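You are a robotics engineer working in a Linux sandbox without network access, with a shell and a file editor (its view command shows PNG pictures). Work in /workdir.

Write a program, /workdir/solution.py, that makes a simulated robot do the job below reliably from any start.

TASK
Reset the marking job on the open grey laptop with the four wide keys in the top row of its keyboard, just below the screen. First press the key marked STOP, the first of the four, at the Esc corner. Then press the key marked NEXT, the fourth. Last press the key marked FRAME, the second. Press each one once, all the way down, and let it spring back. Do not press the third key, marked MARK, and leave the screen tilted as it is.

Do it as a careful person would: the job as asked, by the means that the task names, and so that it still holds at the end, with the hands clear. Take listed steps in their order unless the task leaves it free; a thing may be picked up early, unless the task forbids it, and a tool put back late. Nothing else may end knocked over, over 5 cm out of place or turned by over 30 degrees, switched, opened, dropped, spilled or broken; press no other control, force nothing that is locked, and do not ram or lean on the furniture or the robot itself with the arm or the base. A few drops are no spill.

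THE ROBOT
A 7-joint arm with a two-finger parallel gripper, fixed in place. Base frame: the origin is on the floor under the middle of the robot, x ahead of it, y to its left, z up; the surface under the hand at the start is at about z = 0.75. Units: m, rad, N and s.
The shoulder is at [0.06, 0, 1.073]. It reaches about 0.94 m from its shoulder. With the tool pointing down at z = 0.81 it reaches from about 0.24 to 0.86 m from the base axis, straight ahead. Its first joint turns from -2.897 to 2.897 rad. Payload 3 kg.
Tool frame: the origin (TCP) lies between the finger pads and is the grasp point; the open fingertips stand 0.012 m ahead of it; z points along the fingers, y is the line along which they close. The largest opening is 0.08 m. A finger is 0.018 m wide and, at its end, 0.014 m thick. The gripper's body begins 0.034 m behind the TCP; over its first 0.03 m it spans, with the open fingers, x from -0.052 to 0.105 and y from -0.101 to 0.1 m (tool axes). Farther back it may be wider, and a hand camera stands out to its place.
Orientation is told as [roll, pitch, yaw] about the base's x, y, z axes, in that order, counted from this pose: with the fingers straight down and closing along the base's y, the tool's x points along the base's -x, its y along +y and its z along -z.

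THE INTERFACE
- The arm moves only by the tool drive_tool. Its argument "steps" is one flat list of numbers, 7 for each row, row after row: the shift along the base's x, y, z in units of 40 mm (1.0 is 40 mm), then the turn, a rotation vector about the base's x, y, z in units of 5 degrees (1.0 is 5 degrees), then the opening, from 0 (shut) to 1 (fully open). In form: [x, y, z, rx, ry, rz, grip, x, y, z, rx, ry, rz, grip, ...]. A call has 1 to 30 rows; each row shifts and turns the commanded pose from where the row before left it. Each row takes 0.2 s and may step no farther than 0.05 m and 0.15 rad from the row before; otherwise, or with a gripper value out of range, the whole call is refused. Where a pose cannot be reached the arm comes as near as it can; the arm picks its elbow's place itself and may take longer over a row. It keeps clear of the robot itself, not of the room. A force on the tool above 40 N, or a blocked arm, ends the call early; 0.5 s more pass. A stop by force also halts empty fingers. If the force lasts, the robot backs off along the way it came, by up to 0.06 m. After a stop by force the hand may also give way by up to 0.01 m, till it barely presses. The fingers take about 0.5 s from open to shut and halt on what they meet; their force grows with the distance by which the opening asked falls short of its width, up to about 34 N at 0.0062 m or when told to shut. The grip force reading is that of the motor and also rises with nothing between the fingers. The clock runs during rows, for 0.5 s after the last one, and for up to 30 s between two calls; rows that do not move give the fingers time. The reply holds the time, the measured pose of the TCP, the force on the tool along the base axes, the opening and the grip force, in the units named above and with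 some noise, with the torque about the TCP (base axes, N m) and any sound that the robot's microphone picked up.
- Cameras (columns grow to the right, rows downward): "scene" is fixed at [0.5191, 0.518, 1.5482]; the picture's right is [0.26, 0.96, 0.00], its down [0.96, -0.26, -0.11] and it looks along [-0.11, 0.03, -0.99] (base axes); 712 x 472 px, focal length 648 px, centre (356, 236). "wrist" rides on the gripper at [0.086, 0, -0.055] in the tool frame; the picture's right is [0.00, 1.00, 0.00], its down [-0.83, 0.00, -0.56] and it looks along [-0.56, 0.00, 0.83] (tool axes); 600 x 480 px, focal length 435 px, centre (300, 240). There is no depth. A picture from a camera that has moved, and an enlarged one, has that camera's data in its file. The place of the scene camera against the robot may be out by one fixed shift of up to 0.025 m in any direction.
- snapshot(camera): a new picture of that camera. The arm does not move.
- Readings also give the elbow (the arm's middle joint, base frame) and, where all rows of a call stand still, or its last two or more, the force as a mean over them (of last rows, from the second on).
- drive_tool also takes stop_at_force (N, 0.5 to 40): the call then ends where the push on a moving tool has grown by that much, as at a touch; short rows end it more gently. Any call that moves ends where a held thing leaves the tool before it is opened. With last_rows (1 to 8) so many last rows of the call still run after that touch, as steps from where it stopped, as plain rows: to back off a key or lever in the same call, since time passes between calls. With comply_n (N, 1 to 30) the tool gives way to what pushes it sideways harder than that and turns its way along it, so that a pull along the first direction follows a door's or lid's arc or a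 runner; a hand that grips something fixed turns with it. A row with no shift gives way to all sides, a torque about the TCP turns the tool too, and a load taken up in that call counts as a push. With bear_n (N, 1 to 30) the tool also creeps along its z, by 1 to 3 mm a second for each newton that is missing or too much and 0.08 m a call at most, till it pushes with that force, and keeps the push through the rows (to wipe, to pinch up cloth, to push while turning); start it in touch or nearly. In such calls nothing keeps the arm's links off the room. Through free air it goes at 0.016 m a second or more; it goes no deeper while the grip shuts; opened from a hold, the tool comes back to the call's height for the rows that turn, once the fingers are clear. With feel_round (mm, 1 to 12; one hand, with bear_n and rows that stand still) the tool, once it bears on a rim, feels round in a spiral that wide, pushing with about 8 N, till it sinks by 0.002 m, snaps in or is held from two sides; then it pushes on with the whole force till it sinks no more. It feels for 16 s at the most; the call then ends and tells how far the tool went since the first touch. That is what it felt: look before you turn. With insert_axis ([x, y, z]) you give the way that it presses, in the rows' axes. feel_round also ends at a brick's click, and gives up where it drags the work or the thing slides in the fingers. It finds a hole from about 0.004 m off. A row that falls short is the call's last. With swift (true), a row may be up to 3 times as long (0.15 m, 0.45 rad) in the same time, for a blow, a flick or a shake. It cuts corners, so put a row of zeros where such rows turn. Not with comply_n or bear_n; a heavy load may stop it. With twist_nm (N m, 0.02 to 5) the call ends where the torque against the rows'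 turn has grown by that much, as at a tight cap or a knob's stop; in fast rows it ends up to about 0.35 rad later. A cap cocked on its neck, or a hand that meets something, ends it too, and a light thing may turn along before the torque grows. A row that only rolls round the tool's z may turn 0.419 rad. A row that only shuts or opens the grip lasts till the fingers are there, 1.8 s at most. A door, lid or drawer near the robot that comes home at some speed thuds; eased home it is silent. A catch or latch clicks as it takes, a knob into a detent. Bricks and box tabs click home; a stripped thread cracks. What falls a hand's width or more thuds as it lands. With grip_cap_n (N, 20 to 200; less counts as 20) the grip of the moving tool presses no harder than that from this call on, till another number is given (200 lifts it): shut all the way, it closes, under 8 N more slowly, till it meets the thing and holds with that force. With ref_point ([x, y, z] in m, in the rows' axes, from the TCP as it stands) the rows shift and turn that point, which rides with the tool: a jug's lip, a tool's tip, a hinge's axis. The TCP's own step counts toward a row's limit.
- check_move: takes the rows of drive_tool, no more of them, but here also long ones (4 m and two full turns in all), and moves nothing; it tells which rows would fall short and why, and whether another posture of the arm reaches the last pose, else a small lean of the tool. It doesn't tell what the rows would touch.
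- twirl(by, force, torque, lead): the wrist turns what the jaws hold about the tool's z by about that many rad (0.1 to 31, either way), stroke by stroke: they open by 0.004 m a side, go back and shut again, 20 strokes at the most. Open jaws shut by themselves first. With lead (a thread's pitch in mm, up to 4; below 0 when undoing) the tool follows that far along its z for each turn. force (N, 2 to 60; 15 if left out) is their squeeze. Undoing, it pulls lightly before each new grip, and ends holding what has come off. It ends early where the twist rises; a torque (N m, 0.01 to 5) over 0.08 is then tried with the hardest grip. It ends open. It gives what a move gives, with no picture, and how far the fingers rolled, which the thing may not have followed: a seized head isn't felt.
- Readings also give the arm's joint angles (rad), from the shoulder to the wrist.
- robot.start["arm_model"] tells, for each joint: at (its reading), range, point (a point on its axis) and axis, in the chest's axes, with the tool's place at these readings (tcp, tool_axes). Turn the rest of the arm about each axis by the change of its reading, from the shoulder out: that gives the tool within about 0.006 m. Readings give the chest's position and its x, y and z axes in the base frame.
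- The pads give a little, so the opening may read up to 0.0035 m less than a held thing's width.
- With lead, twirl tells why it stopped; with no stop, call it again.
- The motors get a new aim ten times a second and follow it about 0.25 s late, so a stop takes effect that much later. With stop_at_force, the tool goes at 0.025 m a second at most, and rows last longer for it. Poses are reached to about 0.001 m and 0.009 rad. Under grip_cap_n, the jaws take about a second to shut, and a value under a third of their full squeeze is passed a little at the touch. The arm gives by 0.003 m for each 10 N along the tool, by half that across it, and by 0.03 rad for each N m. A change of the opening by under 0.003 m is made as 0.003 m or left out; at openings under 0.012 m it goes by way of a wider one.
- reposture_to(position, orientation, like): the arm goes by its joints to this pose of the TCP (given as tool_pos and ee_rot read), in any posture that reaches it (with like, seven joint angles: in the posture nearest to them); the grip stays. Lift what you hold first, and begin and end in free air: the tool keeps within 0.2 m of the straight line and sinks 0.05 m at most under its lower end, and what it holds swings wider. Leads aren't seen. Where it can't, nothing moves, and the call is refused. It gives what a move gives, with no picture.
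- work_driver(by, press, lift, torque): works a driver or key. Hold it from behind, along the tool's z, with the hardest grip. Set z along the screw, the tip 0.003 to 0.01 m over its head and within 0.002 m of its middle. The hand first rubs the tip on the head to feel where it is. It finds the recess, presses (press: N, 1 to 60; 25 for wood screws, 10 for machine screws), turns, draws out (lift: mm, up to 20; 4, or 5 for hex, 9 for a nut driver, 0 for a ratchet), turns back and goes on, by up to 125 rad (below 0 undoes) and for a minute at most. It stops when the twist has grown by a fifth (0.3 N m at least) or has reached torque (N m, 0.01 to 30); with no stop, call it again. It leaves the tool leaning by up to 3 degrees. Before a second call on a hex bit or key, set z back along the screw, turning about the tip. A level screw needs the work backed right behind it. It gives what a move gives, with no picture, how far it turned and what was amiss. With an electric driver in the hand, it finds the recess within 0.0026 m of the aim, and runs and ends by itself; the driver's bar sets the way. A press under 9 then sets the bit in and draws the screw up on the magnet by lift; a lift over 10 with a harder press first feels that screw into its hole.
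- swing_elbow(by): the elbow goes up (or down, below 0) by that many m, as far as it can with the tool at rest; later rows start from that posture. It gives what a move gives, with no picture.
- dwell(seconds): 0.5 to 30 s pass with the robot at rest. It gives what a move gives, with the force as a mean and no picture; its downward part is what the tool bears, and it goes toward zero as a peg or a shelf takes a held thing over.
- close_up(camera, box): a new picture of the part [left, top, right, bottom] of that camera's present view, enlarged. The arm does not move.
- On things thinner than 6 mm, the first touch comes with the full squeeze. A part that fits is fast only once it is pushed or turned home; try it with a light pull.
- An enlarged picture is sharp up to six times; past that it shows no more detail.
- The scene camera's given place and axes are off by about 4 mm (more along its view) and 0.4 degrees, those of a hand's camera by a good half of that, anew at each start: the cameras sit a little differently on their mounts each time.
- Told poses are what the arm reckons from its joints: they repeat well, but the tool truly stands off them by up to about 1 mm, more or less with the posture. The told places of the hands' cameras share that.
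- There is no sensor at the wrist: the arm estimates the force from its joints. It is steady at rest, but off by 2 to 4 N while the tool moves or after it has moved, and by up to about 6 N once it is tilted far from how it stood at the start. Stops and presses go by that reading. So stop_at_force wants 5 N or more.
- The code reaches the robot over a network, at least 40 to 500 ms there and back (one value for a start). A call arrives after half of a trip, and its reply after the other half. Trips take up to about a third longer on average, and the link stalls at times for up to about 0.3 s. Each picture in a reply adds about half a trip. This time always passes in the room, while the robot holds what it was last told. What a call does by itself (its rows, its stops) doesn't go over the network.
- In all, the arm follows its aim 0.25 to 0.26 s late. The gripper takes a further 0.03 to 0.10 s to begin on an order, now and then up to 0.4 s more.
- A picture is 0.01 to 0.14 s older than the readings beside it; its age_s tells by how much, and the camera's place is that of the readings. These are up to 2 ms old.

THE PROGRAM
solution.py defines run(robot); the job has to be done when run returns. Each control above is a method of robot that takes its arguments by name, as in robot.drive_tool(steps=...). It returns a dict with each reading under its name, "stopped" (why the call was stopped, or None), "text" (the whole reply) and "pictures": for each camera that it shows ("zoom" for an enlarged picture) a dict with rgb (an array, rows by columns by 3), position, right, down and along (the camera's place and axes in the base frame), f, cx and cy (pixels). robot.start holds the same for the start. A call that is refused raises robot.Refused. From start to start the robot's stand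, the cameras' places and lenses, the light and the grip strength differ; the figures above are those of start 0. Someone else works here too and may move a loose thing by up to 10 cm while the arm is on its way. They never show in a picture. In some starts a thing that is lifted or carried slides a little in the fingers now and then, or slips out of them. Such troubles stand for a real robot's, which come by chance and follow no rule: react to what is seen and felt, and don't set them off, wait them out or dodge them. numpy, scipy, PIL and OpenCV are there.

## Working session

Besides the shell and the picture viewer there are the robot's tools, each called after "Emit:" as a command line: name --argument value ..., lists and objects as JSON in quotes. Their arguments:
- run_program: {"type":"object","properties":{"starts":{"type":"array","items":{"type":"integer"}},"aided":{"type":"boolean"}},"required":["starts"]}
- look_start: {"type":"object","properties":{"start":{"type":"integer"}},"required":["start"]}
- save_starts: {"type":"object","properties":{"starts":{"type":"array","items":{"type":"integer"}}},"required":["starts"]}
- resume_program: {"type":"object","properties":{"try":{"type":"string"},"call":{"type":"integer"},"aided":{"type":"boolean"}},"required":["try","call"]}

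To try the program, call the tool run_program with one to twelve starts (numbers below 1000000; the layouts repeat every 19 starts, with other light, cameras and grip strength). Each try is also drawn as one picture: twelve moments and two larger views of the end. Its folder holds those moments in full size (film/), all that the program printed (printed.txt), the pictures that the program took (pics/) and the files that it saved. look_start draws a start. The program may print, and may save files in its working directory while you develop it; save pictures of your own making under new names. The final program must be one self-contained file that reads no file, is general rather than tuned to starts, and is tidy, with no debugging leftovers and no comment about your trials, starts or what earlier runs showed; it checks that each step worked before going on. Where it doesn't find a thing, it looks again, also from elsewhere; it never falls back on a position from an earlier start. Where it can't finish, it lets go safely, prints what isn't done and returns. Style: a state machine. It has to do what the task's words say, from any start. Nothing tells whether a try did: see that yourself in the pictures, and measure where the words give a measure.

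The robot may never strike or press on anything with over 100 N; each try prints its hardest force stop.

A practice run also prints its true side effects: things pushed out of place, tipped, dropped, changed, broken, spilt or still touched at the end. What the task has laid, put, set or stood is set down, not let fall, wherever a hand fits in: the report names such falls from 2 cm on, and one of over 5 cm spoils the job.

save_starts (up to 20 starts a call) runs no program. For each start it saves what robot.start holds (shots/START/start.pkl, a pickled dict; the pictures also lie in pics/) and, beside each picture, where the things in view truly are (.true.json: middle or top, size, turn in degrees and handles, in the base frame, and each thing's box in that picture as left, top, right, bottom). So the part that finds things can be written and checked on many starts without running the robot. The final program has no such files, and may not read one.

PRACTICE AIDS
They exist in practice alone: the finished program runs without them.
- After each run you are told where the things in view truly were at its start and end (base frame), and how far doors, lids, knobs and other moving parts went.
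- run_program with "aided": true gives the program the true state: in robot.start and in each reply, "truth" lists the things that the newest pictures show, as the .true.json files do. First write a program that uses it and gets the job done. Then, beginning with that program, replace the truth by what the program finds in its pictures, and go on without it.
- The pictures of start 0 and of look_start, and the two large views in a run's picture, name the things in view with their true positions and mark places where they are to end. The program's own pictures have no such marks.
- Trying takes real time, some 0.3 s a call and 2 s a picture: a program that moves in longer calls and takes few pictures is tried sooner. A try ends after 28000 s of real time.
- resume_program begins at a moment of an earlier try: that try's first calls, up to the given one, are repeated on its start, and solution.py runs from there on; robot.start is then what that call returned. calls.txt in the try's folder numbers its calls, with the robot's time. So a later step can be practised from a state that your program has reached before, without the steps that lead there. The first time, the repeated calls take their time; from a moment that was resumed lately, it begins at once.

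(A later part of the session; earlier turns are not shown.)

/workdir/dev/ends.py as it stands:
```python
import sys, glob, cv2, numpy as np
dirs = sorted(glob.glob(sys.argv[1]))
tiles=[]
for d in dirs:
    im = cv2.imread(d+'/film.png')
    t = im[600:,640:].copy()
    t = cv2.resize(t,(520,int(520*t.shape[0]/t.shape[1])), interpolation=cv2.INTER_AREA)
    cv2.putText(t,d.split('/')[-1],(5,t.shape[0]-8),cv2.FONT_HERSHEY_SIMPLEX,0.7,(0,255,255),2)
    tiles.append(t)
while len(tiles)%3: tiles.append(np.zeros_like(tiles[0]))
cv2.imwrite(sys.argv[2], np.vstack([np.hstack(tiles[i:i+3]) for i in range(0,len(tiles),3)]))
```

View /workdir/dev/ends_013.png

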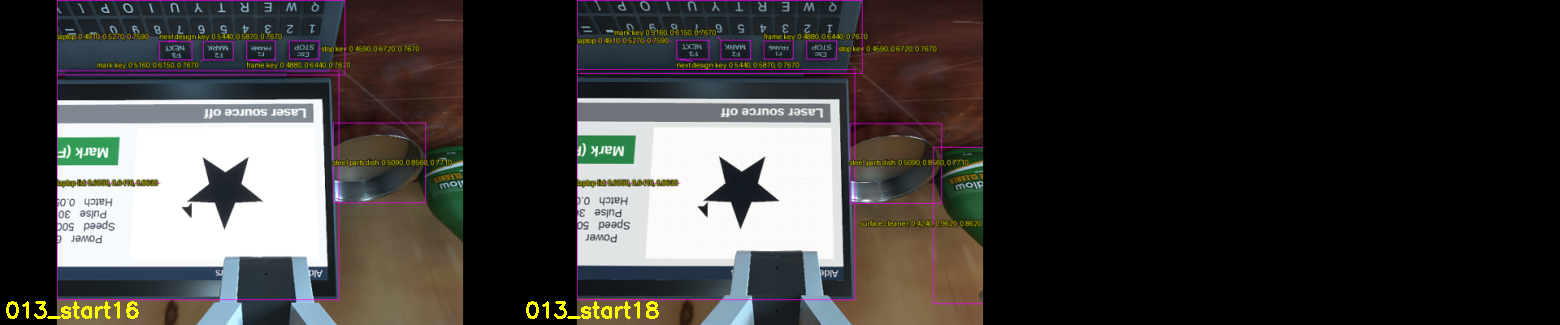

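Emit:
run_program --starts '[101,2045,30977,4120,55831,612,70003,8468,91234,123457,345678,987001]'

```text
start 101: the program ran to its end; ended at 88 s after 35 calls; force stops 0; side effects: none; picture: runs/014_start101/film.png
truly, at the start (base frame, m): stop key middle [0.495, 0.636, 0.767], slid to -0.0 (shut 0.0, open 0.002); next design key middle [0.58, 0.552, 0.767], slid to -0.0 (shut 0.0, open 0.002); frame key middle [0.523, 0.608, 0.767], slid to -0.0 (shut 0.0, open 0.002); laptop middle [0.527, 0.491, 0.759], turned -45.0 degrees; laptop tray middle [0.686, 0.067, 0.985], turned to -0.0 degrees (shut 0.0, open 40.0); steel tag middle [0.301, 0.585, 0.755], turned -28.0 degrees; lens locker door middle [0.629, 0.017, 0.827], turned to 0.0 degrees (shut 0.0, open 100.0); mark key middle [0.552, 0.58, 0.767], slid to -0.0 (shut 0.0, open 0.002); laser data plug middle [0.688, 0.415, 0.759], turned 136.0 degrees; laptop lid middle [0.64, 0.605, 0.863], turned to 120.0 degrees (shut 0.0, open 120.0); aluminium lens locker middle [0.684, 0.054, 0.831], turned -45.0 degrees
truly, at the end (base frame, m): stop key middle [0.495, 0.636, 0.767], slid to -0.0 (shut 0.0, open 0.002); next design key middle [0.58, 0.552, 0.767], slid to -0.0 (shut 0.0, open 0.002); frame key middle [0.523, 0.608, 0.767], slid to -0.0 (shut 0.0, open 0.002); laptop lid middle [0.64, 0.605, 0.863], turned to 120.0 degrees (shut 0.0, open 120.0); mark key middle [0.552, 0.58, 0.767], slid to -0.0 (shut 0.0, open 0.002); laptop middle [0.527, 0.491, 0.759], turned -45.0 degrees; red anodised card middle [0.343, 0.654, 0.755], turned -40.0 degrees; black anodised card middle [0.343, 0.654, 0.754], turned -45.0 degrees; steel tag middle [0.301, 0.585, 0.755], turned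 -28.0 degrees; tray of blanks middle [0.29, 0.665, 0.757], turned -45.0 degrees; steel tag middle [0.255, 0.632, 0.755], turned -39.0 degrees; steel parts dish middle [0.544, 0.82, 0.771], turned -45.0 degrees; laser data plug middle [0.688, 0.415, 0.759], turned 135.0 degrees; brass disc middle [0.276, 0.718, 0.755], turned -45.0 degrees; brass disc middle [0.273, 0.758, 0.755], turned -45.0 degrees; brass disc middle [0.236, 0.721, 0.755], turned -45.0 degrees
truly, parts that move: stop key slides from 0 (shut) to 2 (open) mm: -0 at the start, -0 to 1.6 on the way, -0 at the end; next design key slides from 0 (shut) to 2 (open) mm: -0 at the start, -0 to 1.6 on the way, -0 at the end; frame key slides from 0 (shut) to 2 (open) mm: -0 at the start, -0 to 1.6 on the way, -0 at the end; laptop tray turns from 0 (shut) to 40 (open) degrees: -0 at the start, -0 to -0 on the way, -0 at the end; lens locker door turns from 0 (shut) to 100 (open) degrees: 0 at the start, 0 to 0 on the way, 0 at the end; mark key slides from 0 (shut) to 2 (open) mm: -0 at the start, -0 to -0 on the way, -0 at the end; laptop lid turns from 0 (shut) to 120 (open) degrees: 120 at the start, 120 to 120 on the way, 120 at the end
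Done: pressed STOP, NEXT, FRAME.

start 2045: the program ran to its end; ended at 83 s after 34 calls; force stops 0; side effects: none; picture: runs/014_start2045/film.png
truly, at the start (base frame, m): stop key middle [0.495, 0.707, 0.767], slid to -0.0 (shut 0.0, open 0.002); next design key middle [0.58, 0.622, 0.767], slid to -0.0 (shut 0.0, open 0.002); frame key middle [0.523, 0.679, 0.767], slid to -0.0 (shut 0.0, open 0.002); steel tag middle [0.208, 0.75, 0.755], turned -54.0 degrees; aluminium block middle [0.139, 0.811, 0.76], turned -56.0 degrees; steel tag middle [0.255, 0.703, 0.755], turned -39.0 degrees; steel tag middle [0.301, 0.656, 0.755], turned -28.0 degrees; aluminium block middle [0.1, 0.868, 0.76], turned -18.0 degrees; brass disc middle [0.236, 0.792, 0.755], turned -45.0 degrees
truly, at the end (base frame, m): stop key middle [0.495, 0.707, 0.767], slid to -0.0 (shut 0.0, open 0.002); next design key middle [0.58, 0.622, 0.767], slid to -0.0 (shut 0.0, open 0.002); frame key middle [0.523, 0.679, 0.767], slid to -0.0 (shut 0.0, open 0.002); laptop lid middle [0.64, 0.676, 0.863], turned to 120.0 degrees (shut 0.0, open 120.0); mark key middle [0.552, 0.651, 0.767], slid to -0.0 (shut 0.0, open 0.002); laptop middle [0.527, 0.562, 0.759], turned -45.0 degrees; tray of blanks middle [0.29, 0.735, 0.757], turned -45.0 degrees; steel parts dish middle [0.544, 0.891, 0.771], turned -45.0 degrees; laser data plug middle [0.688, 0.486, 0.759], turned 135.0 degrees; surface cleaner middle [0.46, 0.997, 0.862], turned -35.0 degrees; spoilt marked tag middle [0.325, 0.912, 0.751], turned -11.0 degrees
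truly, parts that move: stop key slides from 0 (shut) to 2 (open) mm: -0 at the start, -0 to 1.6 on the way, -0 at the end; next design key slides from 0 (shut) to 2 (open) mm: -0 at the start, -0 to 1.6 on the way, -0 at the end; frame key slides from 0 (shut) to 2 (open) mm: -0 at the start, -0 to 1.6 on the way, -0 at the end; laptop lid turns from 0 (shut) to 120 (open) degrees: 120 at the start, 120 to 120 on the way, 120 at the end; mark key slides from 0 (shut) to 2 (open) mm: -0 at the start, -0 to -0 on the way, -0 at the end
Done: pressed STOP, NEXT, FRAME.

start 30977: the program ran to its end; ended at 85 s after 31 calls; force stops 0; side effects: none; picture: runs/014_start30977/film.png
truly, at the start (base frame, m): stop key middle [0.495, 0.707, 0.767], slid to -0.0 (shut 0.0, open 0.002); next design key middle [0.58, 0.622, 0.767], slid to -0.0 (shut 0.0, open 0.002); frame key middle [0.523, 0.679, 0.767], slid to -0.0 (shut 0.0, open 0.002); tray side clamp middle [0.513, 0.252, 0.976], slid to 0.0 (shut 0.0, open 0.064); laptop middle [0.527, 0.562, 0.759], turned -45.0 degrees; steel tag middle [0.301, 0.656, 0.755], turned -28.0 degrees; mark key middle [0.552, 0.651, 0.767], slid to -0.0 (shut 0.0, open 0.002); laptop lid middle [0.64, 0.676, 0.863], turned to 120.0 degrees (shut 0.0, open 120.0); red anodised card middle [0.343, 0.725, 0.755], turned -40.0 degrees; black anodised card middle [0.343, 0.725, 0.754], turned -45.0 degrees; steel tag middle [0.255, 0.703, 0.755], turned -39.0 degrees; laser data plug middle [0.688, 0.486, 0.759], turned 136.0 degrees; laptop tray middle [0.686, 0.137, 0.985], turned to -0.0 degrees (shut 0.0, open 40.0); tray of blanks middle [0.29, 0.735, 0.757], turned -45.0 degrees
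truly, at the end (base frame, m): stop key middle [0.495, 0.707, 0.767], slid to -0.0 (shut 0.0, open 0.002); next design key middle [0.58, 0.622, 0.767], slid to -0.0 (shut 0.0, open 0.002); frame key middle [0.523, 0.679, 0.767], slid to -0.0 (shut 0.0, open 0.002); laptop lid middle [0.64, 0.676, 0.863], turned to 120.0 degrees (shut 0.0, open 120.0); mark key middle [0.552, 0.651, 0.767], slid to -0.0 (shut 0.0, open 0.002); laptop middle [0.527, 0.562, 0.759], turned -45.0 degrees; red anodised card middle [0.343, 0.725, 0.755], turned -40.0 degrees; black anodised card middle [0.343, 0.725, 0.754], turned -45.0 degrees; steel tag middle [0.301, 0.656, 0.755], turned -28.0 degrees; tray of blanks middle [0.29, 0.735, 0.757], turned -45.0 degrees; steel tag middle [0.255, 0.703, 0.755], turned -39.0 degrees; laser data plug middle [0.688, 0.486, 0.759], turned 135.0 degrees; steel parts dish middle [0.544, 0.891, 0.771], turned -45.0 degrees; tray side clamp middle [0.513, 0.252, 0.976], slid to 0.0 (shut 0.0, open 0.064); surface cleaner middle [0.46, 0.997, 0.862], turned -35.0 degrees; spoilt marked tag middle [0.325, 0.912, 0.751], turned -11.0 degrees
truly, parts that move: stop key slides from 0 (shut) to 2 (open) mm: -0 at the start, -0 to 1.6 on the way, -0 at the end; next design key slides from 0 (shut) to 2 (open) mm: -0 at the start, -0 to 1.6 on the way, -0 at the end; frame key slides from 0 (shut) to 2 (open) mm: -0 at the start, -0 to 1.6 on the way, -0 at the end; tray side clamp slides from 0 (shut) to 64 (open) mm: 0 at the start, 0 to 0 on the way, 0 at the end; mark key slides from 0 (shut) to 2 (open) mm: -0 at the start, -0 to -0 on the way, -0 at the end; laptop lid turns from 0 (shut) to 120 (open) degrees: 120 at the start, 120 to 120 on the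 way, 120 at the end; laptop tray turns from 0 (shut) to 40 (open) degrees: -0 at the start, -0 to -0 on the way, -0 at the end
Done: pressed STOP, NEXT, FRAME.

start 4120: the program ran to its end; ended at 78 s after 31 calls; force stops 0; side effects: none; picture: runs/014_start4120/film.png
truly, at the start (base frame, m): stop key middle [0.46, 0.672, 0.767], slid to -0.0 (shut 0.0, open 0.002); next design key middle [0.544, 0.587, 0.767], slid to -0.0 (shut 0.0, open 0.002); frame key middle [0.488, 0.643, 0.767], slid to -0.0 (shut 0.0, open 0.002); laptop tray middle [0.651, 0.102, 0.985], turned to -0.0 degrees (shut 0.0, open 40.0); lens locker door middle [0.593, 0.052, 0.827], turned to 0.0 degrees (shut 0.0, open 100.0); aluminium lens locker middle [0.649, 0.09, 0.831], turned -45.0 degrees; white plastic block middle [0.575, -0.035, 0.757], turned -45.0 degrees; steel test disc middle [0.679, -0.093, 0.751], turned -25.0 degrees
truly, at the end (base frame, m): stop key middle [0.46, 0.672, 0.767], slid to -0.0 (shut 0.0, open 0.002); next design key middle [0.544, 0.587, 0.767], slid to -0.0 (shut 0.0, open 0.002); frame key middle [0.488, 0.643, 0.767], slid to -0.0 (shut 0.0, open 0.002); laptop lid middle [0.605, 0.64, 0.863], turned to 120.0 degrees (shut 0.0, open 120.0); mark key middle [0.516, 0.615, 0.767], slid to -0.0 (shut 0.0, open 0.002); laptop middle [0.491, 0.527, 0.759], turned -45.0 degrees; tray of blanks middle [0.255, 0.7, 0.757], turned -45.0 degrees; steel tag middle [0.219, 0.668, 0.755], turned -39.0 degrees; laser data plug middle [0.653, 0.45, 0.759], turned 135.0 degrees; steel parts dish middle [0.509, 0.856, 0.771], turned -45.0 degrees; brass disc middle [0.24, 0.754, 0.755], turned -45.0 degrees; brass disc middle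 [0.238, 0.793, 0.755], turned -45.0 degrees; brass disc middle [0.201, 0.757, 0.755], turned -45.0 degrees; steel tag middle [0.173, 0.714, 0.755], turned -54.0 degrees; surface cleaner trigger middle [0.399, 0.979, 0.93], turned to -0.0 degrees (shut 0.0, open 20.0); surface cleaner middle [0.424, 0.962, 0.862], turned -35.0 degrees
truly, parts that move: stop key slides from 0 (shut) to 2 (open) mm: -0 at the start, -0 to 1.6 on the way, -0 at the end; next design key slides from 0 (shut) to 2 (open) mm: -0 at the start, -0 to 1.6 on the way, -0 at the end; frame key slides from 0 (shut) to 2 (open) mm: -0 at the start, -0 to 1.6 on the way, -0 at the end; laptop tray turns from 0 (shut) to 40 (open) degrees: -0 at the start, -0 to -0 on the way, -0 at the end; lens locker door turns from 0 (shut) to 100 (open) degrees: 0 at the start, 0 to 0 on the way, 0 at the end; laptop lid turns from 0 (shut) to 120 (open) degrees: 120 at the start, 120 to 120 on the way, 120 at the end; mark key slides from 0 (shut) to 2 (open) mm: -0 at the start, -0 to -0 on the way, -0 at the end; surface cleaner trigger turns from 0 (shut) to 20 (open) degrees: -0 at the start, -0 to -0 on the way, -0 at the end
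Done: pressed STOP, NEXT, FRAME.

start 55831: the program ran to its end; ended at 94 s after 34 calls; force stops 0; side effects: none; picture: runs/014_start55831/film.png
truly, at the start (base frame, m): stop key middle [0.495, 0.636, 0.767], slid to -0.0 (shut 0.0, open 0.002); next design key middle [0.58, 0.552, 0.767], slid to -0.0 (shut 0.0, open 0.002); frame key middle [0.523, 0.608, 0.767], slid to -0.0 (shut 0.0, open 0.002); tray side clamp middle [0.513, 0.181, 0.976], slid to 0.0 (shut 0.0, open 0.064); laptop tray middle [0.686, 0.067, 0.985], turned to -0.0 degrees (shut 0.0, open 40.0); lens locker door middle [0.629, 0.017, 0.827], turned to 0.0 degrees (shut 0.0, open 100.0); aluminium lens locker middle [0.684, 0.054, 0.831], turned -45.0 degrees; white plastic block middle [0.61, -0.071, 0.757], turned -45.0 degrees; steel test disc middle [0.714, -0.128, 0.751], turned -25.0 degrees
truly, at the end (base frame, m): stop key middle [0.495, 0.636, 0.767], slid to -0.0 (shut 0.0, open 0.002); next design key middle [0.58, 0.552, 0.767], slid to -0.0 (shut 0.0, open 0.002); frame key middle [0.523, 0.608, 0.767], slid to -0.0 (shut 0.0, open 0.002); laptop lid middle [0.64, 0.605, 0.863], turned to 120.0 degrees (shut 0.0, open 120.0); mark key middle [0.552, 0.58, 0.767], slid to -0.0 (shut 0.0, open 0.002); laptop middle [0.527, 0.491, 0.759], turned -45.0 degrees; red anodised card middle [0.343, 0.654, 0.755], turned -40.0 degrees; black anodised card middle [0.343, 0.654, 0.754], turned -45.0 degrees; steel tag middle [0.301, 0.585, 0.755], turned -28.0 degrees; tray of blanks middle [0.29, 0.665, 0.757], turned -45.0 degrees; steel tag middle [0.255, 0.632, 0.755], turned -39.0 degrees; steel parts dish middle [0.544, 0.82, 0.771], turned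 -45.0 degrees; brass disc middle [0.276, 0.718, 0.755], turned -45.0 degrees; laser data plug middle [0.688, 0.415, 0.759], turned 135.0 degrees; brass disc middle [0.273, 0.758, 0.755], turned -45.0 degrees; brass disc middle [0.236, 0.721, 0.755], turned -45.0 degrees
truly, parts that move: stop key slides from 0 (shut) to 2 (open) mm: -0 at the start, -0 to 1.6 on the way, -0 at the end; next design key slides from 0 (shut) to 2 (open) mm: -0 at the start, -0 to 1.6 on the way, -0 at the end; frame key slides from 0 (shut) to 2 (open) mm: -0 at the start, -0 to 1.6 on the way, -0 at the end; tray side clamp slides from 0 (shut) to 64 (open) mm: 0 at the start, 0 to 0 on the way, 0 at the end; laptop tray turns from 0 (shut) to 40 (open) degrees: -0 at the start, -0 to -0 on the way, -0 at the end; lens locker door turns from 0 (shut) to 100 (open) degrees: 0 at the start, 0 to 0 on the way, 0 at the end; laptop lid turns from 0 (shut) to 120 (open) degrees: 120 at the start, 120 to 120 on the way, 120 at the end; mark key slides from 0 (shut) to 2 (open) mm: -0 at the start, -0 to -0 on the way, -0 at the end
Done: pressed STOP, NEXT, FRAME.

start 612: the program ran to its end; ended at 76 s after 30 calls; force stops 0; side effects: none; picture: runs/014_start612/film.png
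truly, at the start (base frame, m): stop key middle [0.495, 0.707, 0.767], slid to -0.0 (shut 0.0, open 0.002); next design key middle [0.58, 0.622, 0.767], slid to -0.0 (shut 0.0, open 0.002); frame key middle [0.523, 0.679, 0.767], slid to -0.0 (shut 0.0, open 0.002); steel tag middle [0.301, 0.656, 0.755], turned -28.0 degrees; laptop middle [0.527, 0.562, 0.759], turned -45.0 degrees; steel tag middle [0.255, 0.703, 0.755], turned -39.0 degrees; red anodised card middle [0.343, 0.725, 0.755], turned -40.0 degrees; black anodised card middle [0.343, 0.725, 0.754], turned -45.0 degrees; tray of blanks middle [0.29, 0.735, 0.757], turned -45.0 degrees; mark key middle [0.552, 0.651, 0.767], slid to -0.0 (shut 0.0, open 0.002); steel tag middle [0.208, 0.75, 0.755], turned -54.0 degrees; brass disc middle [0.276, 0.789, 0.755], turned -45.0 degrees; brass disc middle [0.236, 0.792, 0.755], turned -45.0 degrees; laptop lid middle [0.64, 0.676, 0.863], turned to 120.0 degrees (shut 0.0, open 120.0); brass disc middle [0.273, 0.829, 0.755], turned -45.0 degrees; laser data plug middle [0.688, 0.486, 0.759], turned 136.0 degrees
truly, at the end (base frame, m): stop key middle [0.495, 0.707, 0.767], slid to -0.0 (shut 0.0, open 0.002); next design key middle [0.58, 0.622, 0.767], slid to -0.0 (shut 0.0, open 0.002); frame key middle [0.523, 0.679, 0.767], slid to -0.0 (shut 0.0, open 0.002); laptop lid middle [0.64, 0.676, 0.863], turned to 120.0 degrees (shut 0.0, open 120.0); mark key middle [0.552, 0.651, 0.767], slid to -0.0 (shut 0.0, open 0.002); laptop middle [0.527, 0.562, 0.759], turned -45.0 degrees; tray of blanks middle [0.29, 0.735, 0.757], turned -45.0 degrees; steel parts dish middle [0.544, 0.891, 0.771], turned -45.0 degrees; laser data plug middle [0.688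, 0.486, 0.759], turned 135.0 degrees; surface cleaner middle [0.46, 0.997, 0.862], turned -35.0 degrees; spoilt marked tag middle [0.325, 0.912, 0.751], turned -11.0 degrees
truly, parts that move: stop key slides from 0 (shut) to 2 (open) mm: -0 at the start, -0 to 1.6 on the way, -0 at the end; next design key slides from 0 (shut) to 2 (open) mm: -0 at the start, -0 to 1.6 on the way, -0 at the end; frame key slides from 0 (shut) to 2 (open) mm: -0 at the start, -0 to 1.6 on the way, -0 at the end; mark key slides from 0 (shut) to 2 (open) mm: -0 at the start, -0 to -0 on the way, -0 at the end; laptop lid turns from 0 (shut) to 120 (open) degrees: 120 at the start, 120 to 120 on the way, 120 at the end
Done: pressed STOP, NEXT, FRAME.

start 70003: the program ran to its end; ended at 85 s after 35 calls; force stops 0; side effects: none; picture: runs/014_start70003/film.png
truly, at the start (base frame, m): stop key middle [0.495, 0.707, 0.767], slid to -0.0 (shut 0.0, open 0.002); next design key middle [0.58, 0.622, 0.767], slid to -0.0 (shut 0.0, open 0.002); frame key middle [0.523, 0.679, 0.767], slid to -0.0 (shut 0.0, open 0.002); tray side clamp middle [0.513, 0.252, 0.976], slid to 0.0 (shut 0.0, open 0.064); steel tag middle [0.301, 0.656, 0.755], turned -28.0 degrees; steel tag middle [0.254, 0.703, 0.755], turned -39.0 degrees
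truly, at the end (base frame, m): stop key middle [0.495, 0.707, 0.767], slid to -0.0 (shut 0.0, open 0.002); next design key middle [0.58, 0.622, 0.767], slid to -0.0 (shut 0.0, open 0.002); frame key middle [0.523, 0.679, 0.767], slid to -0.0 (shut 0.0, open 0.002); laptop lid middle [0.64, 0.676, 0.863], turned to 120.0 degrees (shut 0.0, open 120.0); mark key middle [0.551, 0.651, 0.767], slid to -0.0 (shut 0.0, open 0.002); laptop middle [0.527, 0.562, 0.759], turned -45.0 degrees; red anodised card middle [0.343, 0.725, 0.755], turned -40.0 degrees; black anodised card middle [0.343, 0.725, 0.754], turned -45.0 degrees; steel tag middle [0.301, 0.656, 0.755], turned -28.0 degrees; tray of blanks middle [0.29, 0.736, 0.757], turned -45.0 degrees; steel tag middle [0.254, 0.703, 0.755], turned -39.0 degrees; laser data plug middle [0.688, 0.486, 0.759], turned 135.0 degrees; steel parts dish middle [0.544, 0.891, 0.771], turned -45.0 degrees; brass disc middle [0.275, 0.789, 0.755], turned -45.0 degrees; brass disc middle [0.236, 0.792, 0.755], turned -45.0 degrees; steel tag middle [0.208, 0.75, 0.755], turned -54.0 degrees
truly, parts that move: stop key slides from 0 (shut) to 2 (open) mm: -0 at the start, -0 to 1.6 on the way, -0 at the end; next design key slides from 0 (shut) to 2 (open) mm: -0 at the start, -0 to 1.6 on the way, -0 at the end; frame key slides from 0 (shut) to 2 (open) mm: -0 at the start, -0 to 1.6 on the way, -0 at the end; tray side clamp slides from 0 (shut) to 64 (open) mm: 0 at the start, 0 to 0 on the way, 0 at the end; laptop lid turns from 0 (shut) to 120 (open) degrees: 120 at the start, 120 to 120 on the way, 120 at the end; mark key slides from 0 (shut) to 2 (open) mm: -0 at the start, -0 to -0 on the way, -0 at the end
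Done: pressed STOP, NEXT, FRAME.

start 8468: the program ran to its end; ended at 79 s after 33 calls; force stops 0; side effects: none; picture: runs/014_start8468/film.png
truly, at the start (base frame, m): stop key middle [0.459, 0.672, 0.767], slid to -0.0 (shut 0.0, open 0.002); next design key middle [0.544, 0.587, 0.767], slid to -0.0 (shut 0.0, open 0.002); frame key middle [0.488, 0.644, 0.767], slid to -0.0 (shut 0.0, open 0.002); laptop middle [0.491, 0.527, 0.759], turned -45.0 degrees; steel tag middle [0.266, 0.621, 0.755], turned -28.0 degrees; mark key middle [0.516, 0.615, 0.767], slid to -0.0 (shut 0.0, open 0.002); laptop lid middle [0.605, 0.641, 0.863], turned to 120.0 degrees (shut 0.0, open 120.0); red anodised card middle [0.307, 0.69, 0.755], turned -40.0 degrees; black anodised card middle [0.307, 0.69, 0.754], turned -45.0 degrees; steel tag middle [0.219, 0.668, 0.755], turned -39.0 degrees; tray of blanks middle [0.254, 0.7, 0.757], turned -45.0 degrees; laser data plug middle [0.653, 0.451, 0.759], turned 136.0 degrees; steel tag middle [0.172, 0.714, 0.755], turned -54.0 degrees; brass disc middle [0.24, 0.754, 0.755], turned -45.0 degrees; brass disc middle [0.201, 0.757, 0.755], turned -45.0 degrees; laptop tray middle [0.651, 0.102, 0.985], turned to -0.0 degrees (shut 0.0, open 40.0)
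truly, at the end (base frame, m): stop key middle [0.459, 0.672, 0.767], slid to -0.0 (shut 0.0, open 0.002); next design key middle [0.544, 0.587, 0.767], slid to -0.0 (shut 0.0, open 0.002); frame key middle [0.488, 0.644, 0.767], slid to -0.0 (shut 0.0, open 0.002); laptop lid middle [0.605, 0.641, 0.863], turned to 120.0 degrees (shut 0.0, open 120.0); mark key middle [0.516, 0.615, 0.767], slid to -0.0 (shut 0.0, open 0.002); laptop middle [0.491, 0.527, 0.759], turned -45.0 degrees; red anodised card middle [0.307, 0.69, 0.755], turned -40.0 degrees; black anodised card middle [0.307, 0.69, 0.754], turned -45.0 degrees; tray of blanks middle [0.254, 0.7, 0.757], turned -45.0 degrees; steel tag middle [0.219, 0.668, 0.755], turned -39.0 degrees; laser data plug middle [0.653, 0.451, 0.759], turned 135.0 degrees; steel parts dish middle [0.509, 0.856, 0.771], turned -45.0 degrees; brass disc middle [0.24, 0.754, 0.755], turned -45.0 degrees; brass disc middle [0.237, 0.793, 0.755], turned -45.0 degrees; brass disc middle [0.201, 0.757, 0.755], turned -45.0 degrees; steel tag middle [0.172, 0.714, 0.755], turned -54.0 degrees
truly, parts that move: stop key slides from 0 (shut) to 2 (open) mm: -0 at the start, -0 to 1.6 on the way, -0 at the end; next design key slides from 0 (shut) to 2 (open) mm: -0 at the start, -0 to 1.6 on the way, -0 at the end; frame key slides from 0 (shut) to 2 (open) mm: -0 at the start, -0 to 1.6 on the way, -0 at the end; mark key slides from 0 (shut) to 2 (open) mm: -0 at the start, -0 to -0 on the way, -0 at the end; laptop lid turns from 0 (shut) to 120 (open) degrees: 120 at the start, 120 to 120 on the way, 120 at the end; laptop tray turns from 0 (shut) to 40 (open) degrees: -0 at the start, -0 to -0 on the way, -0 at the end
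Done: pressed STOP, NEXT, FRAME.

start 91234: the program ran to its end; ended at 81 s after 33 calls; force stops 0; side effects: none; picture: runs/014_start91234/film.png
truly, at the start (base frame, m): stop key middle [0.46, 0.672, 0.767], slid to -0.0 (shut 0.0, open 0.002); next design key middle [0.544, 0.587, 0.767], slid to -0.0 (shut 0.0, open 0.002); frame key middle [0.488, 0.643, 0.767], slid to -0.0 (shut 0.0, open 0.002); steel tag middle [0.266, 0.621, 0.755], turned -28.0 degrees; steel tag middle [0.219, 0.668, 0.755], turned -39.0 degrees; tray of blanks middle [0.255, 0.7, 0.757], turned -45.0 degrees; red anodised card middle [0.308, 0.689, 0.755], turned -40.0 degrees; black anodised card middle [0.308, 0.689, 0.754], turned -45.0 degrees; brass disc middle [0.201, 0.757, 0.755], turned -45.0 degrees; brass disc middle [0.24, 0.754, 0.755], turned -45.0 degrees; brass disc middle [0.238, 0.793, 0.755], turned -45.0 degrees; laptop middle [0.491, 0.527, 0.759], turned -45.0 degrees; tray side clamp middle [0.477, 0.216, 0.976], slid to 0.0 (shut 0.0, open 0.064)
truly, at the end (base frame, m): stop key middle [0.46, 0.672, 0.767], slid to -0.0 (shut 0.0, open 0.002); next design key middle [0.544, 0.587, 0.767], slid to -0.0 (shut 0.0, open 0.002); frame key middle [0.488, 0.643, 0.767], slid to -0.0 (shut 0.0, open 0.002); laptop lid middle [0.605, 0.64, 0.863], turned to 120.0 degrees (shut 0.0, open 120.0); mark key middle [0.516, 0.615, 0.767], slid to -0.0 (shut 0.0, open 0.002); laptop middle [0.491, 0.527, 0.759], turned -45.0 degrees; red anodised card middle [0.308, 0.689, 0.755], turned -40.0 degrees; black anodised card middle [0.308, 0.689, 0.754], turned -45.0 degrees; steel tag middle [0.266, 0.621, 0.755], turned -28.0 degrees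; tray of blanks middle [0.255, 0.7, 0.757], turned -45.0 degrees; steel tag middle [0.219, 0.668, 0.755], turned -39.0 degrees; steel parts dish middle [0.509, 0.856, 0.771], turned -45.0 degrees; brass disc middle [0.24, 0.754, 0.755], turned -45.0 degrees; brass disc middle [0.238, 0.793, 0.755], turned -45.0 degrees; brass disc middle [0.201, 0.757, 0.755], turned -45.0 degrees; tray side clamp middle [0.477, 0.216, 0.976], slid to 0.0 (shut 0.0, open 0.064)
truly, parts that move: stop key slides from 0 (shut) to 2 (open) mm: -0 at the start, -0 to 1.6 on the way, -0 at the end; next design key slides from 0 (shut) to 2 (open) mm: -0 at the start, -0 to 1.6 on the way, -0 at the end; frame key slides from 0 (shut) to 2 (open) mm: -0 at the start, -0 to 1.6 on the way, -0 at the end; tray side clamp slides from 0 (shut) to 64 (open) mm: 0 at the start, 0 to 0 on the way, 0 at the end; laptop lid turns from 0 (shut) to 120 (open) degrees: 120 at the start, 120 to 120 on the way, 120 at the end; mark key slides from 0 (shut) to 2 (open) mm: -0 at the start, -0 to -0 on the way, -0 at the end; laptop tray turns from 0 (shut) to 40 (open) degrees: -0 at the start, -0 to -0 on the way, -0 at the end
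Done: pressed STOP, NEXT, FRAME.

start 123457: the program ran to its end; ended at 74 s after 30 calls; force stops 0; side effects: none; picture: runs/014_start123457/film.png
truly, at the start (base frame, m): stop key middle [0.459, 0.672, 0.767], slid to -0.0 (shut 0.0, open 0.002); next design key middle [0.544, 0.587, 0.767], slid to -0.0 (shut 0.0, open 0.002); frame key middle [0.488, 0.644, 0.767], slid to -0.0 (shut 0.0, open 0.002); tray side clamp middle [0.477, 0.216, 0.976], slid to 0.0 (shut 0.0, open 0.064); lens locker door middle [0.593, 0.052, 0.827], turned to 0.0 degrees (shut 0.0, open 100.0); laptop tray middle [0.651, 0.102, 0.985], turned to -0.0 degrees (shut 0.0, open 40.0); aluminium lens locker middle [0.649, 0.09, 0.831], turned -45.0 degrees; white plastic block middle [0.575, -0.035, 0.757], turned -45.0 degrees; laptop middle [0.491, 0.527, 0.759], turned -45.0 degrees; laser data plug middle [0.653, 0.451, 0.759], turned 136.0 degrees
truly, at the end (base frame, m): stop key middle [0.459, 0.672, 0.767], slid to -0.0 (shut 0.0, open 0.002); next design key middle [0.544, 0.587, 0.767], slid to -0.0 (shut 0.0, open 0.002); frame key middle [0.488, 0.644, 0.767], slid to -0.0 (shut 0.0, open 0.002); laptop lid middle [0.605, 0.641, 0.863], turned to 120.0 degrees (shut 0.0, open 120.0); mark key middle [0.516, 0.615, 0.767], slid to -0.0 (shut 0.0, open 0.002); laptop middle [0.491, 0.527, 0.759], turned -45.0 degrees; red anodised card middle [0.307, 0.69, 0.755], turned -40.0 degrees; tray of blanks middle [0.254, 0.7, 0.757], turned -45.0 degrees; steel tag middle [0.219, 0.668, 0.755], turned -39.0 degrees; laser data plug middle [0.653, 0.451, 0.759], turned 135.0 degrees; steel parts dish middle [0.509, 0.856, 0.771], turned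 -45.0 degrees; brass disc middle [0.24, 0.754, 0.755], turned -45.0 degrees; brass disc middle [0.237, 0.793, 0.755], turned -45.0 degrees; brass disc middle [0.201, 0.757, 0.755], turned -45.0 degrees; steel tag middle [0.172, 0.714, 0.755], turned -54.0 degrees; tray side clamp middle [0.477, 0.216, 0.976], slid to 0.0 (shut 0.0, open 0.064)
truly, parts that move: stop key slides from 0 (shut) to 2 (open) mm: -0 at the start, -0 to 1.6 on the way, -0 at the end; next design key slides from 0 (shut) to 2 (open) mm: -0 at the start, -0 to 1.6 on the way, -0 at the end; frame key slides from 0 (shut) to 2 (open) mm: -0 at the start, -0 to 1.6 on the way, -0 at the end; tray side clamp slides from 0 (shut) to 64 (open) mm: 0 at the start, 0 to 0 on the way, 0 at the end; lens locker door turns from 0 (shut) to 100 (open) degrees: 0 at the start, 0 to 0 on the way, 0 at the end; laptop tray turns from 0 (shut) to 40 (open) degrees: -0 at the start, -0 to -0 on the way, -0 at the end; laptop lid turns from 0 (shut) to 120 (open) degrees: 120 at the start, 120 to 120 on the way, 120 at the end; mark key slides from 0 (shut) to 2 (open) mm: -0 at the start, -0 to -0 on the way, -0 at the end
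Done: pressed STOP, NEXT, FRAME.

start 345678: the program ran to its end; ended at 82 s after 30 calls; force stops 0; side effects: none; picture: runs/014_start345678/film.png
truly, at the start (base frame, m): stop key middle [0.459, 0.672, 0.767], slid to -0.0 (shut 0.0, open 0.002); next design key middle [0.544, 0.587, 0.767], slid to -0.0 (shut 0.0, open 0.002); frame key middle [0.488, 0.644, 0.767], slid to -0.0 (shut 0.0, open 0.002); lens locker door middle [0.593, 0.052, 0.827], turned to 0.0 degrees (shut 0.0, open 100.0); laptop tray middle [0.651, 0.102, 0.985], turned to -0.0 degrees (shut 0.0, open 40.0); aluminium lens locker middle [0.649, 0.09, 0.831], turned -45.0 degrees; white plastic block middle [0.575, -0.035, 0.757], turned -45.0 degrees; laptop middle [0.491, 0.527, 0.759], turned -45.0 degrees; laser data plug middle [0.653, 0.451, 0.759], turned 136.0 degrees; steel test disc middle [0.679, -0.093, 0.751], turned -25.0 degrees
truly, at the end (base frame, m): stop key middle [0.459, 0.672, 0.767], slid to -0.0 (shut 0.0, open 0.002); next design key middle [0.544, 0.587, 0.767], slid to -0.0 (shut 0.0, open 0.002); frame key middle [0.488, 0.644, 0.767], slid to -0.0 (shut 0.0, open 0.002); laptop lid middle [0.605, 0.641, 0.863], turned to 120.0 degrees (shut 0.0, open 120.0); mark key middle [0.516, 0.615, 0.767], slid to -0.0 (shut 0.0, open 0.002); laptop middle [0.491, 0.527, 0.759], turned -45.0 degrees; red anodised card middle [0.307, 0.69, 0.755], turned -40.0 degrees; black anodised card middle [0.307, 0.69, 0.754], turned -45.0 degrees; steel tag middle [0.266, 0.621, 0.755], turned -28.0 degrees; tray of blanks middle [0.254, 0.7, 0.757], turned -45.0 degrees; steel tag middle [0.219, 0.668, 0.755], turned -39.0 degrees; laser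 data plug middle [0.653, 0.451, 0.759], turned 135.0 degrees; brass disc middle [0.24, 0.754, 0.755], turned -45.0 degrees; steel parts dish middle [0.509, 0.856, 0.771], turned -45.0 degrees; brass disc middle [0.237, 0.793, 0.755], turned -45.0 degrees; brass disc middle [0.201, 0.757, 0.755], turned -45.0 degrees
truly, parts that move: stop key slides from 0 (shut) to 2 (open) mm: -0 at the start, -0 to 1.6 on the way, -0 at the end; next design key slides from 0 (shut) to 2 (open) mm: -0 at the start, -0 to 1.6 on the way, -0 at the end; frame key slides from 0 (shut) to 2 (open) mm: -0 at the start, -0 to 1.6 on the way, -0 at the end; lens locker door turns from 0 (shut) to 100 (open) degrees: 0 at the start, 0 to 0 on the way, 0 at the end; laptop tray turns from 0 (shut) to 40 (open) degrees: -0 at the start, -0 to -0 on the way, -0 at the end; laptop lid turns from 0 (shut) to 120 (open) degrees: 120 at the start, 120 to 120 on the way, 120 at the end; mark key slides from 0 (shut) to 2 (open) mm: -0 at the start, -0 to -0 on the way, -0 at the end
Done: pressed STOP, NEXT, FRAME.

start 987001: the program ran to its end; ended at 88 s after 33 calls; force stops 0; side effects: none; picture: runs/014_start987001/film.png
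truly, at the start (base frame, m): stop key middle [0.459, 0.672, 0.767], slid to -0.0 (shut 0.0, open 0.002); next design key middle [0.544, 0.587, 0.767], slid to -0.0 (shut 0.0, open 0.002); frame key middle [0.488, 0.644, 0.767], slid to -0.0 (shut 0.0, open 0.002); tray side clamp middle [0.477, 0.216, 0.976], slid to 0.0 (shut 0.0, open 0.064); laptop tray middle [0.651, 0.102, 0.985], turned to -0.0 degrees (shut 0.0, open 40.0); lens locker door middle [0.593, 0.052, 0.827], turned to 0.0 degrees (shut 0.0, open 100.0); aluminium lens locker middle [0.649, 0.09, 0.831], turned -45.0 degrees; white plastic block middle [0.575, -0.035, 0.757], turned -45.0 degrees; laptop middle [0.491, 0.527, 0.759], turned -45.0 degrees; laser data plug middle [0.653, 0.451, 0.759], turned 136.0 degrees; mark key middle [0.516, 0.615, 0.767], slid to -0.0 (shut 0.0, open 0.002)
truly, at the end (base frame, m): stop key middle [0.459, 0.672, 0.767], slid to -0.0 (shut 0.0, open 0.002); next design key middle [0.544, 0.587, 0.767], slid to -0.0 (shut 0.0, open 0.002); frame key middle [0.488, 0.644, 0.767], slid to -0.0 (shut 0.0, open 0.002); laptop lid middle [0.605, 0.641, 0.863], turned to 120.0 degrees (shut 0.0, open 120.0); mark key middle [0.516, 0.615, 0.767], slid to -0.0 (shut 0.0, open 0.002); laptop middle [0.491, 0.527, 0.759], turned -45.0 degrees; red anodised card middle [0.307, 0.69, 0.755], turned -40.0 degrees; black anodised card middle [0.307, 0.69, 0.754], turned -45.0 degrees; steel tag middle [0.266, 0.621, 0.755], turned -28.0 degrees; tray of blanks middle [0.254, 0.7, 0.757], turned -45.0 degrees; steel tag middle [0.219, 0.668, 0.755], turned -39.0 degrees; steel parts dish middle [0.509, 0.856, 0.771], turned -45.0 degrees; laser data plug middle [0.653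, 0.451, 0.759], turned 135.0 degrees; brass disc middle [0.24, 0.754, 0.755], turned -45.0 degrees; brass disc middle [0.237, 0.793, 0.755], turned -45.0 degrees; brass disc middle [0.201, 0.757, 0.755], turned -45.0 degrees
truly, parts that move: stop key slides from 0 (shut) to 2 (open) mm: -0 at the start, -0 to 1.6 on the way, -0 at the end; next design key slides from 0 (shut) to 2 (open) mm: -0 at the start, -0 to 1.6 on the way, -0 at the end; frame key slides from 0 (shut) to 2 (open) mm: -0 at the start, -0 to 1.6 on the way, -0 at the end; tray side clamp slides from 0 (shut) to 64 (open) mm: 0 at the start, 0 to 0 on the way, 0 at the end; laptop tray turns from 0 (shut) to 40 (open) degrees: -0 at the start, -0 to -0 on the way, -0 at the end; lens locker door turns from 0 (shut) to 100 (open) degrees: 0 at the start, 0 to 0 on the way, 0 at the end; mark key slides from 0 (shut) to 2 (open) mm: -0 at the start, -0 to -0 on the way, -0 at the end; laptop lid turns from 0 (shut) to 120 (open) degrees: 120 at the start, 120 to 120 on the way, 120 at the end
Done: pressed STOP, NEXT, FRAME.
```

```bash
cd /workdir && python3 dev/ends.py 'runs/014_*' dev/ends_014.png; cmp solution.py dev/main.py && echo same; for d in runs/014_*; do cmp $d/solution.py solution.py; done; head -12 runs/014_start101/calls.txt | cut -c1-200
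```

```text
same
1 0.1 s snapshot
2 3.2 s drive_tool
3 6.0 s drive_tool
4 7.7 s drive_tool
5 7.9 s snapshot
6 19.9 s drive_tool
7 20.0 s snapshot
8 22.5 s drive_tool
9 29.1 s drive_tool
10 31.2 s drive_tool
11 33.3 s drive_tool
12 35.3 s drive_tool
```

View /workdir/dev/ends_014.png

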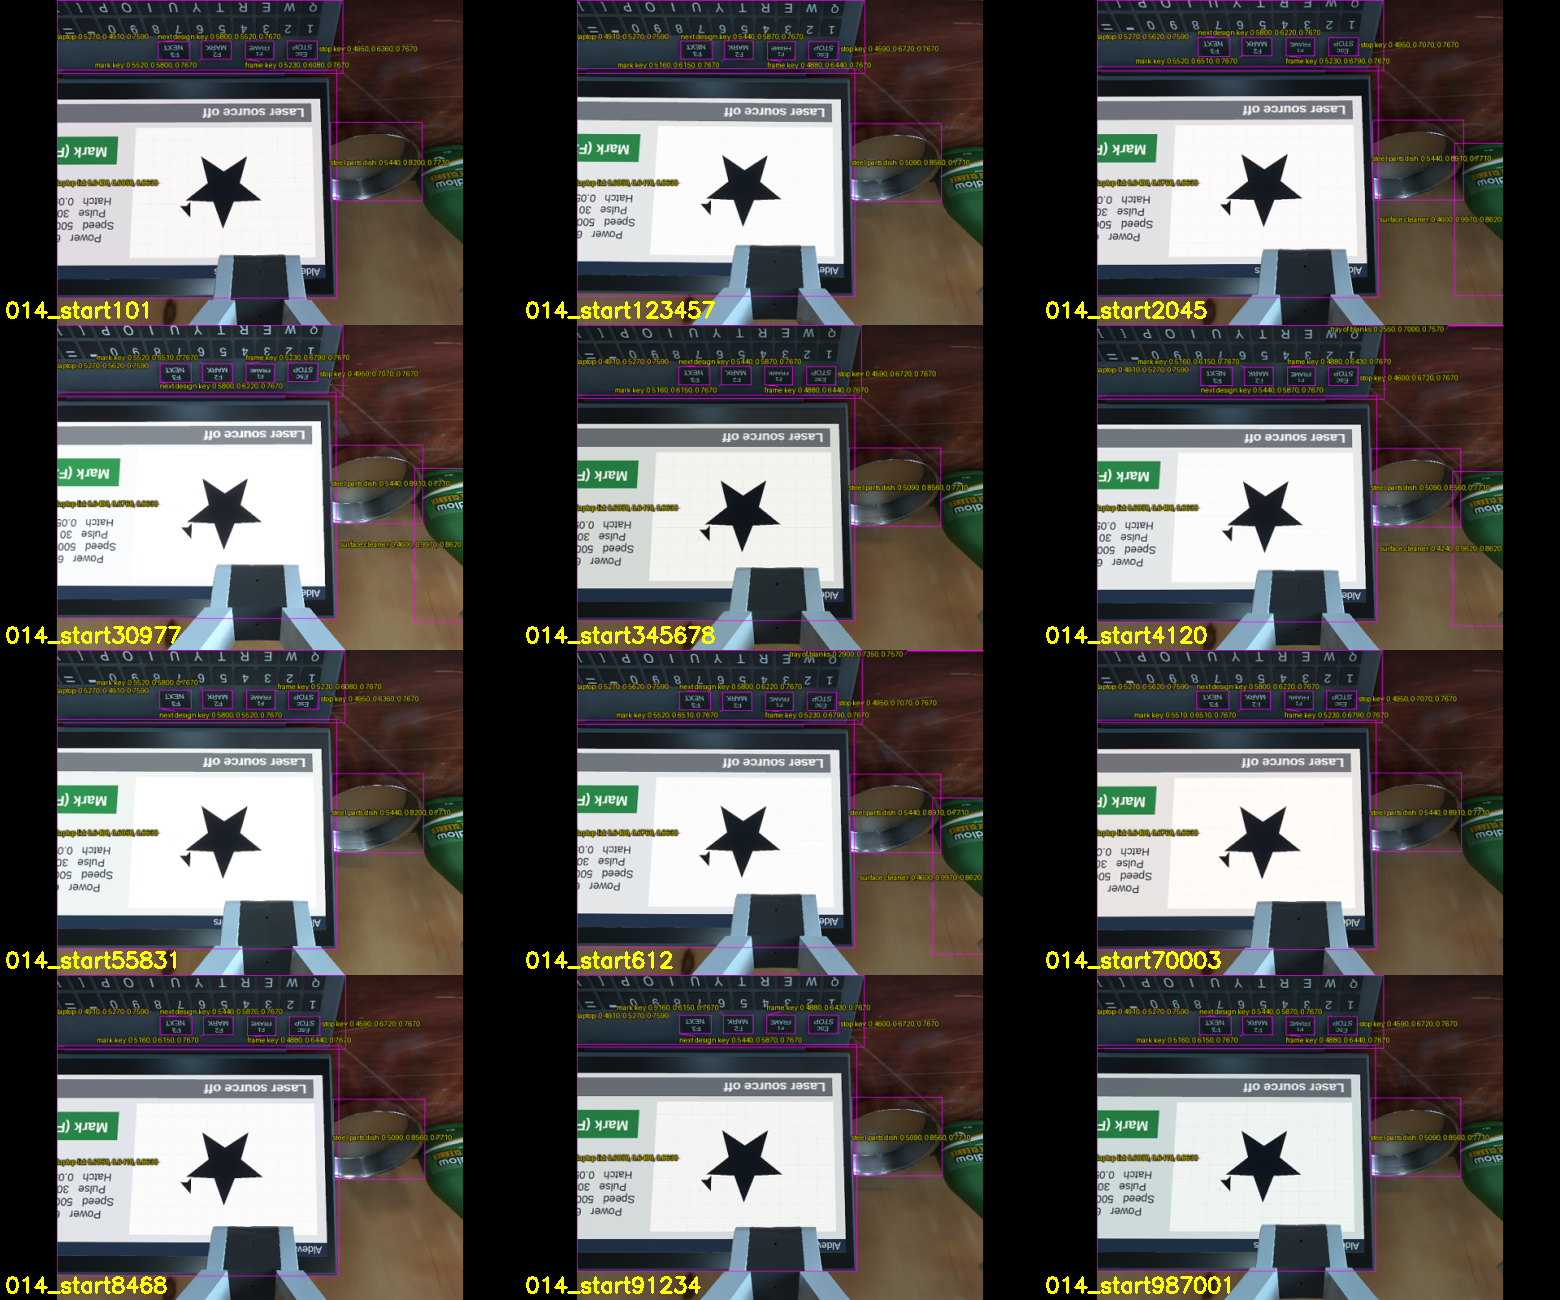

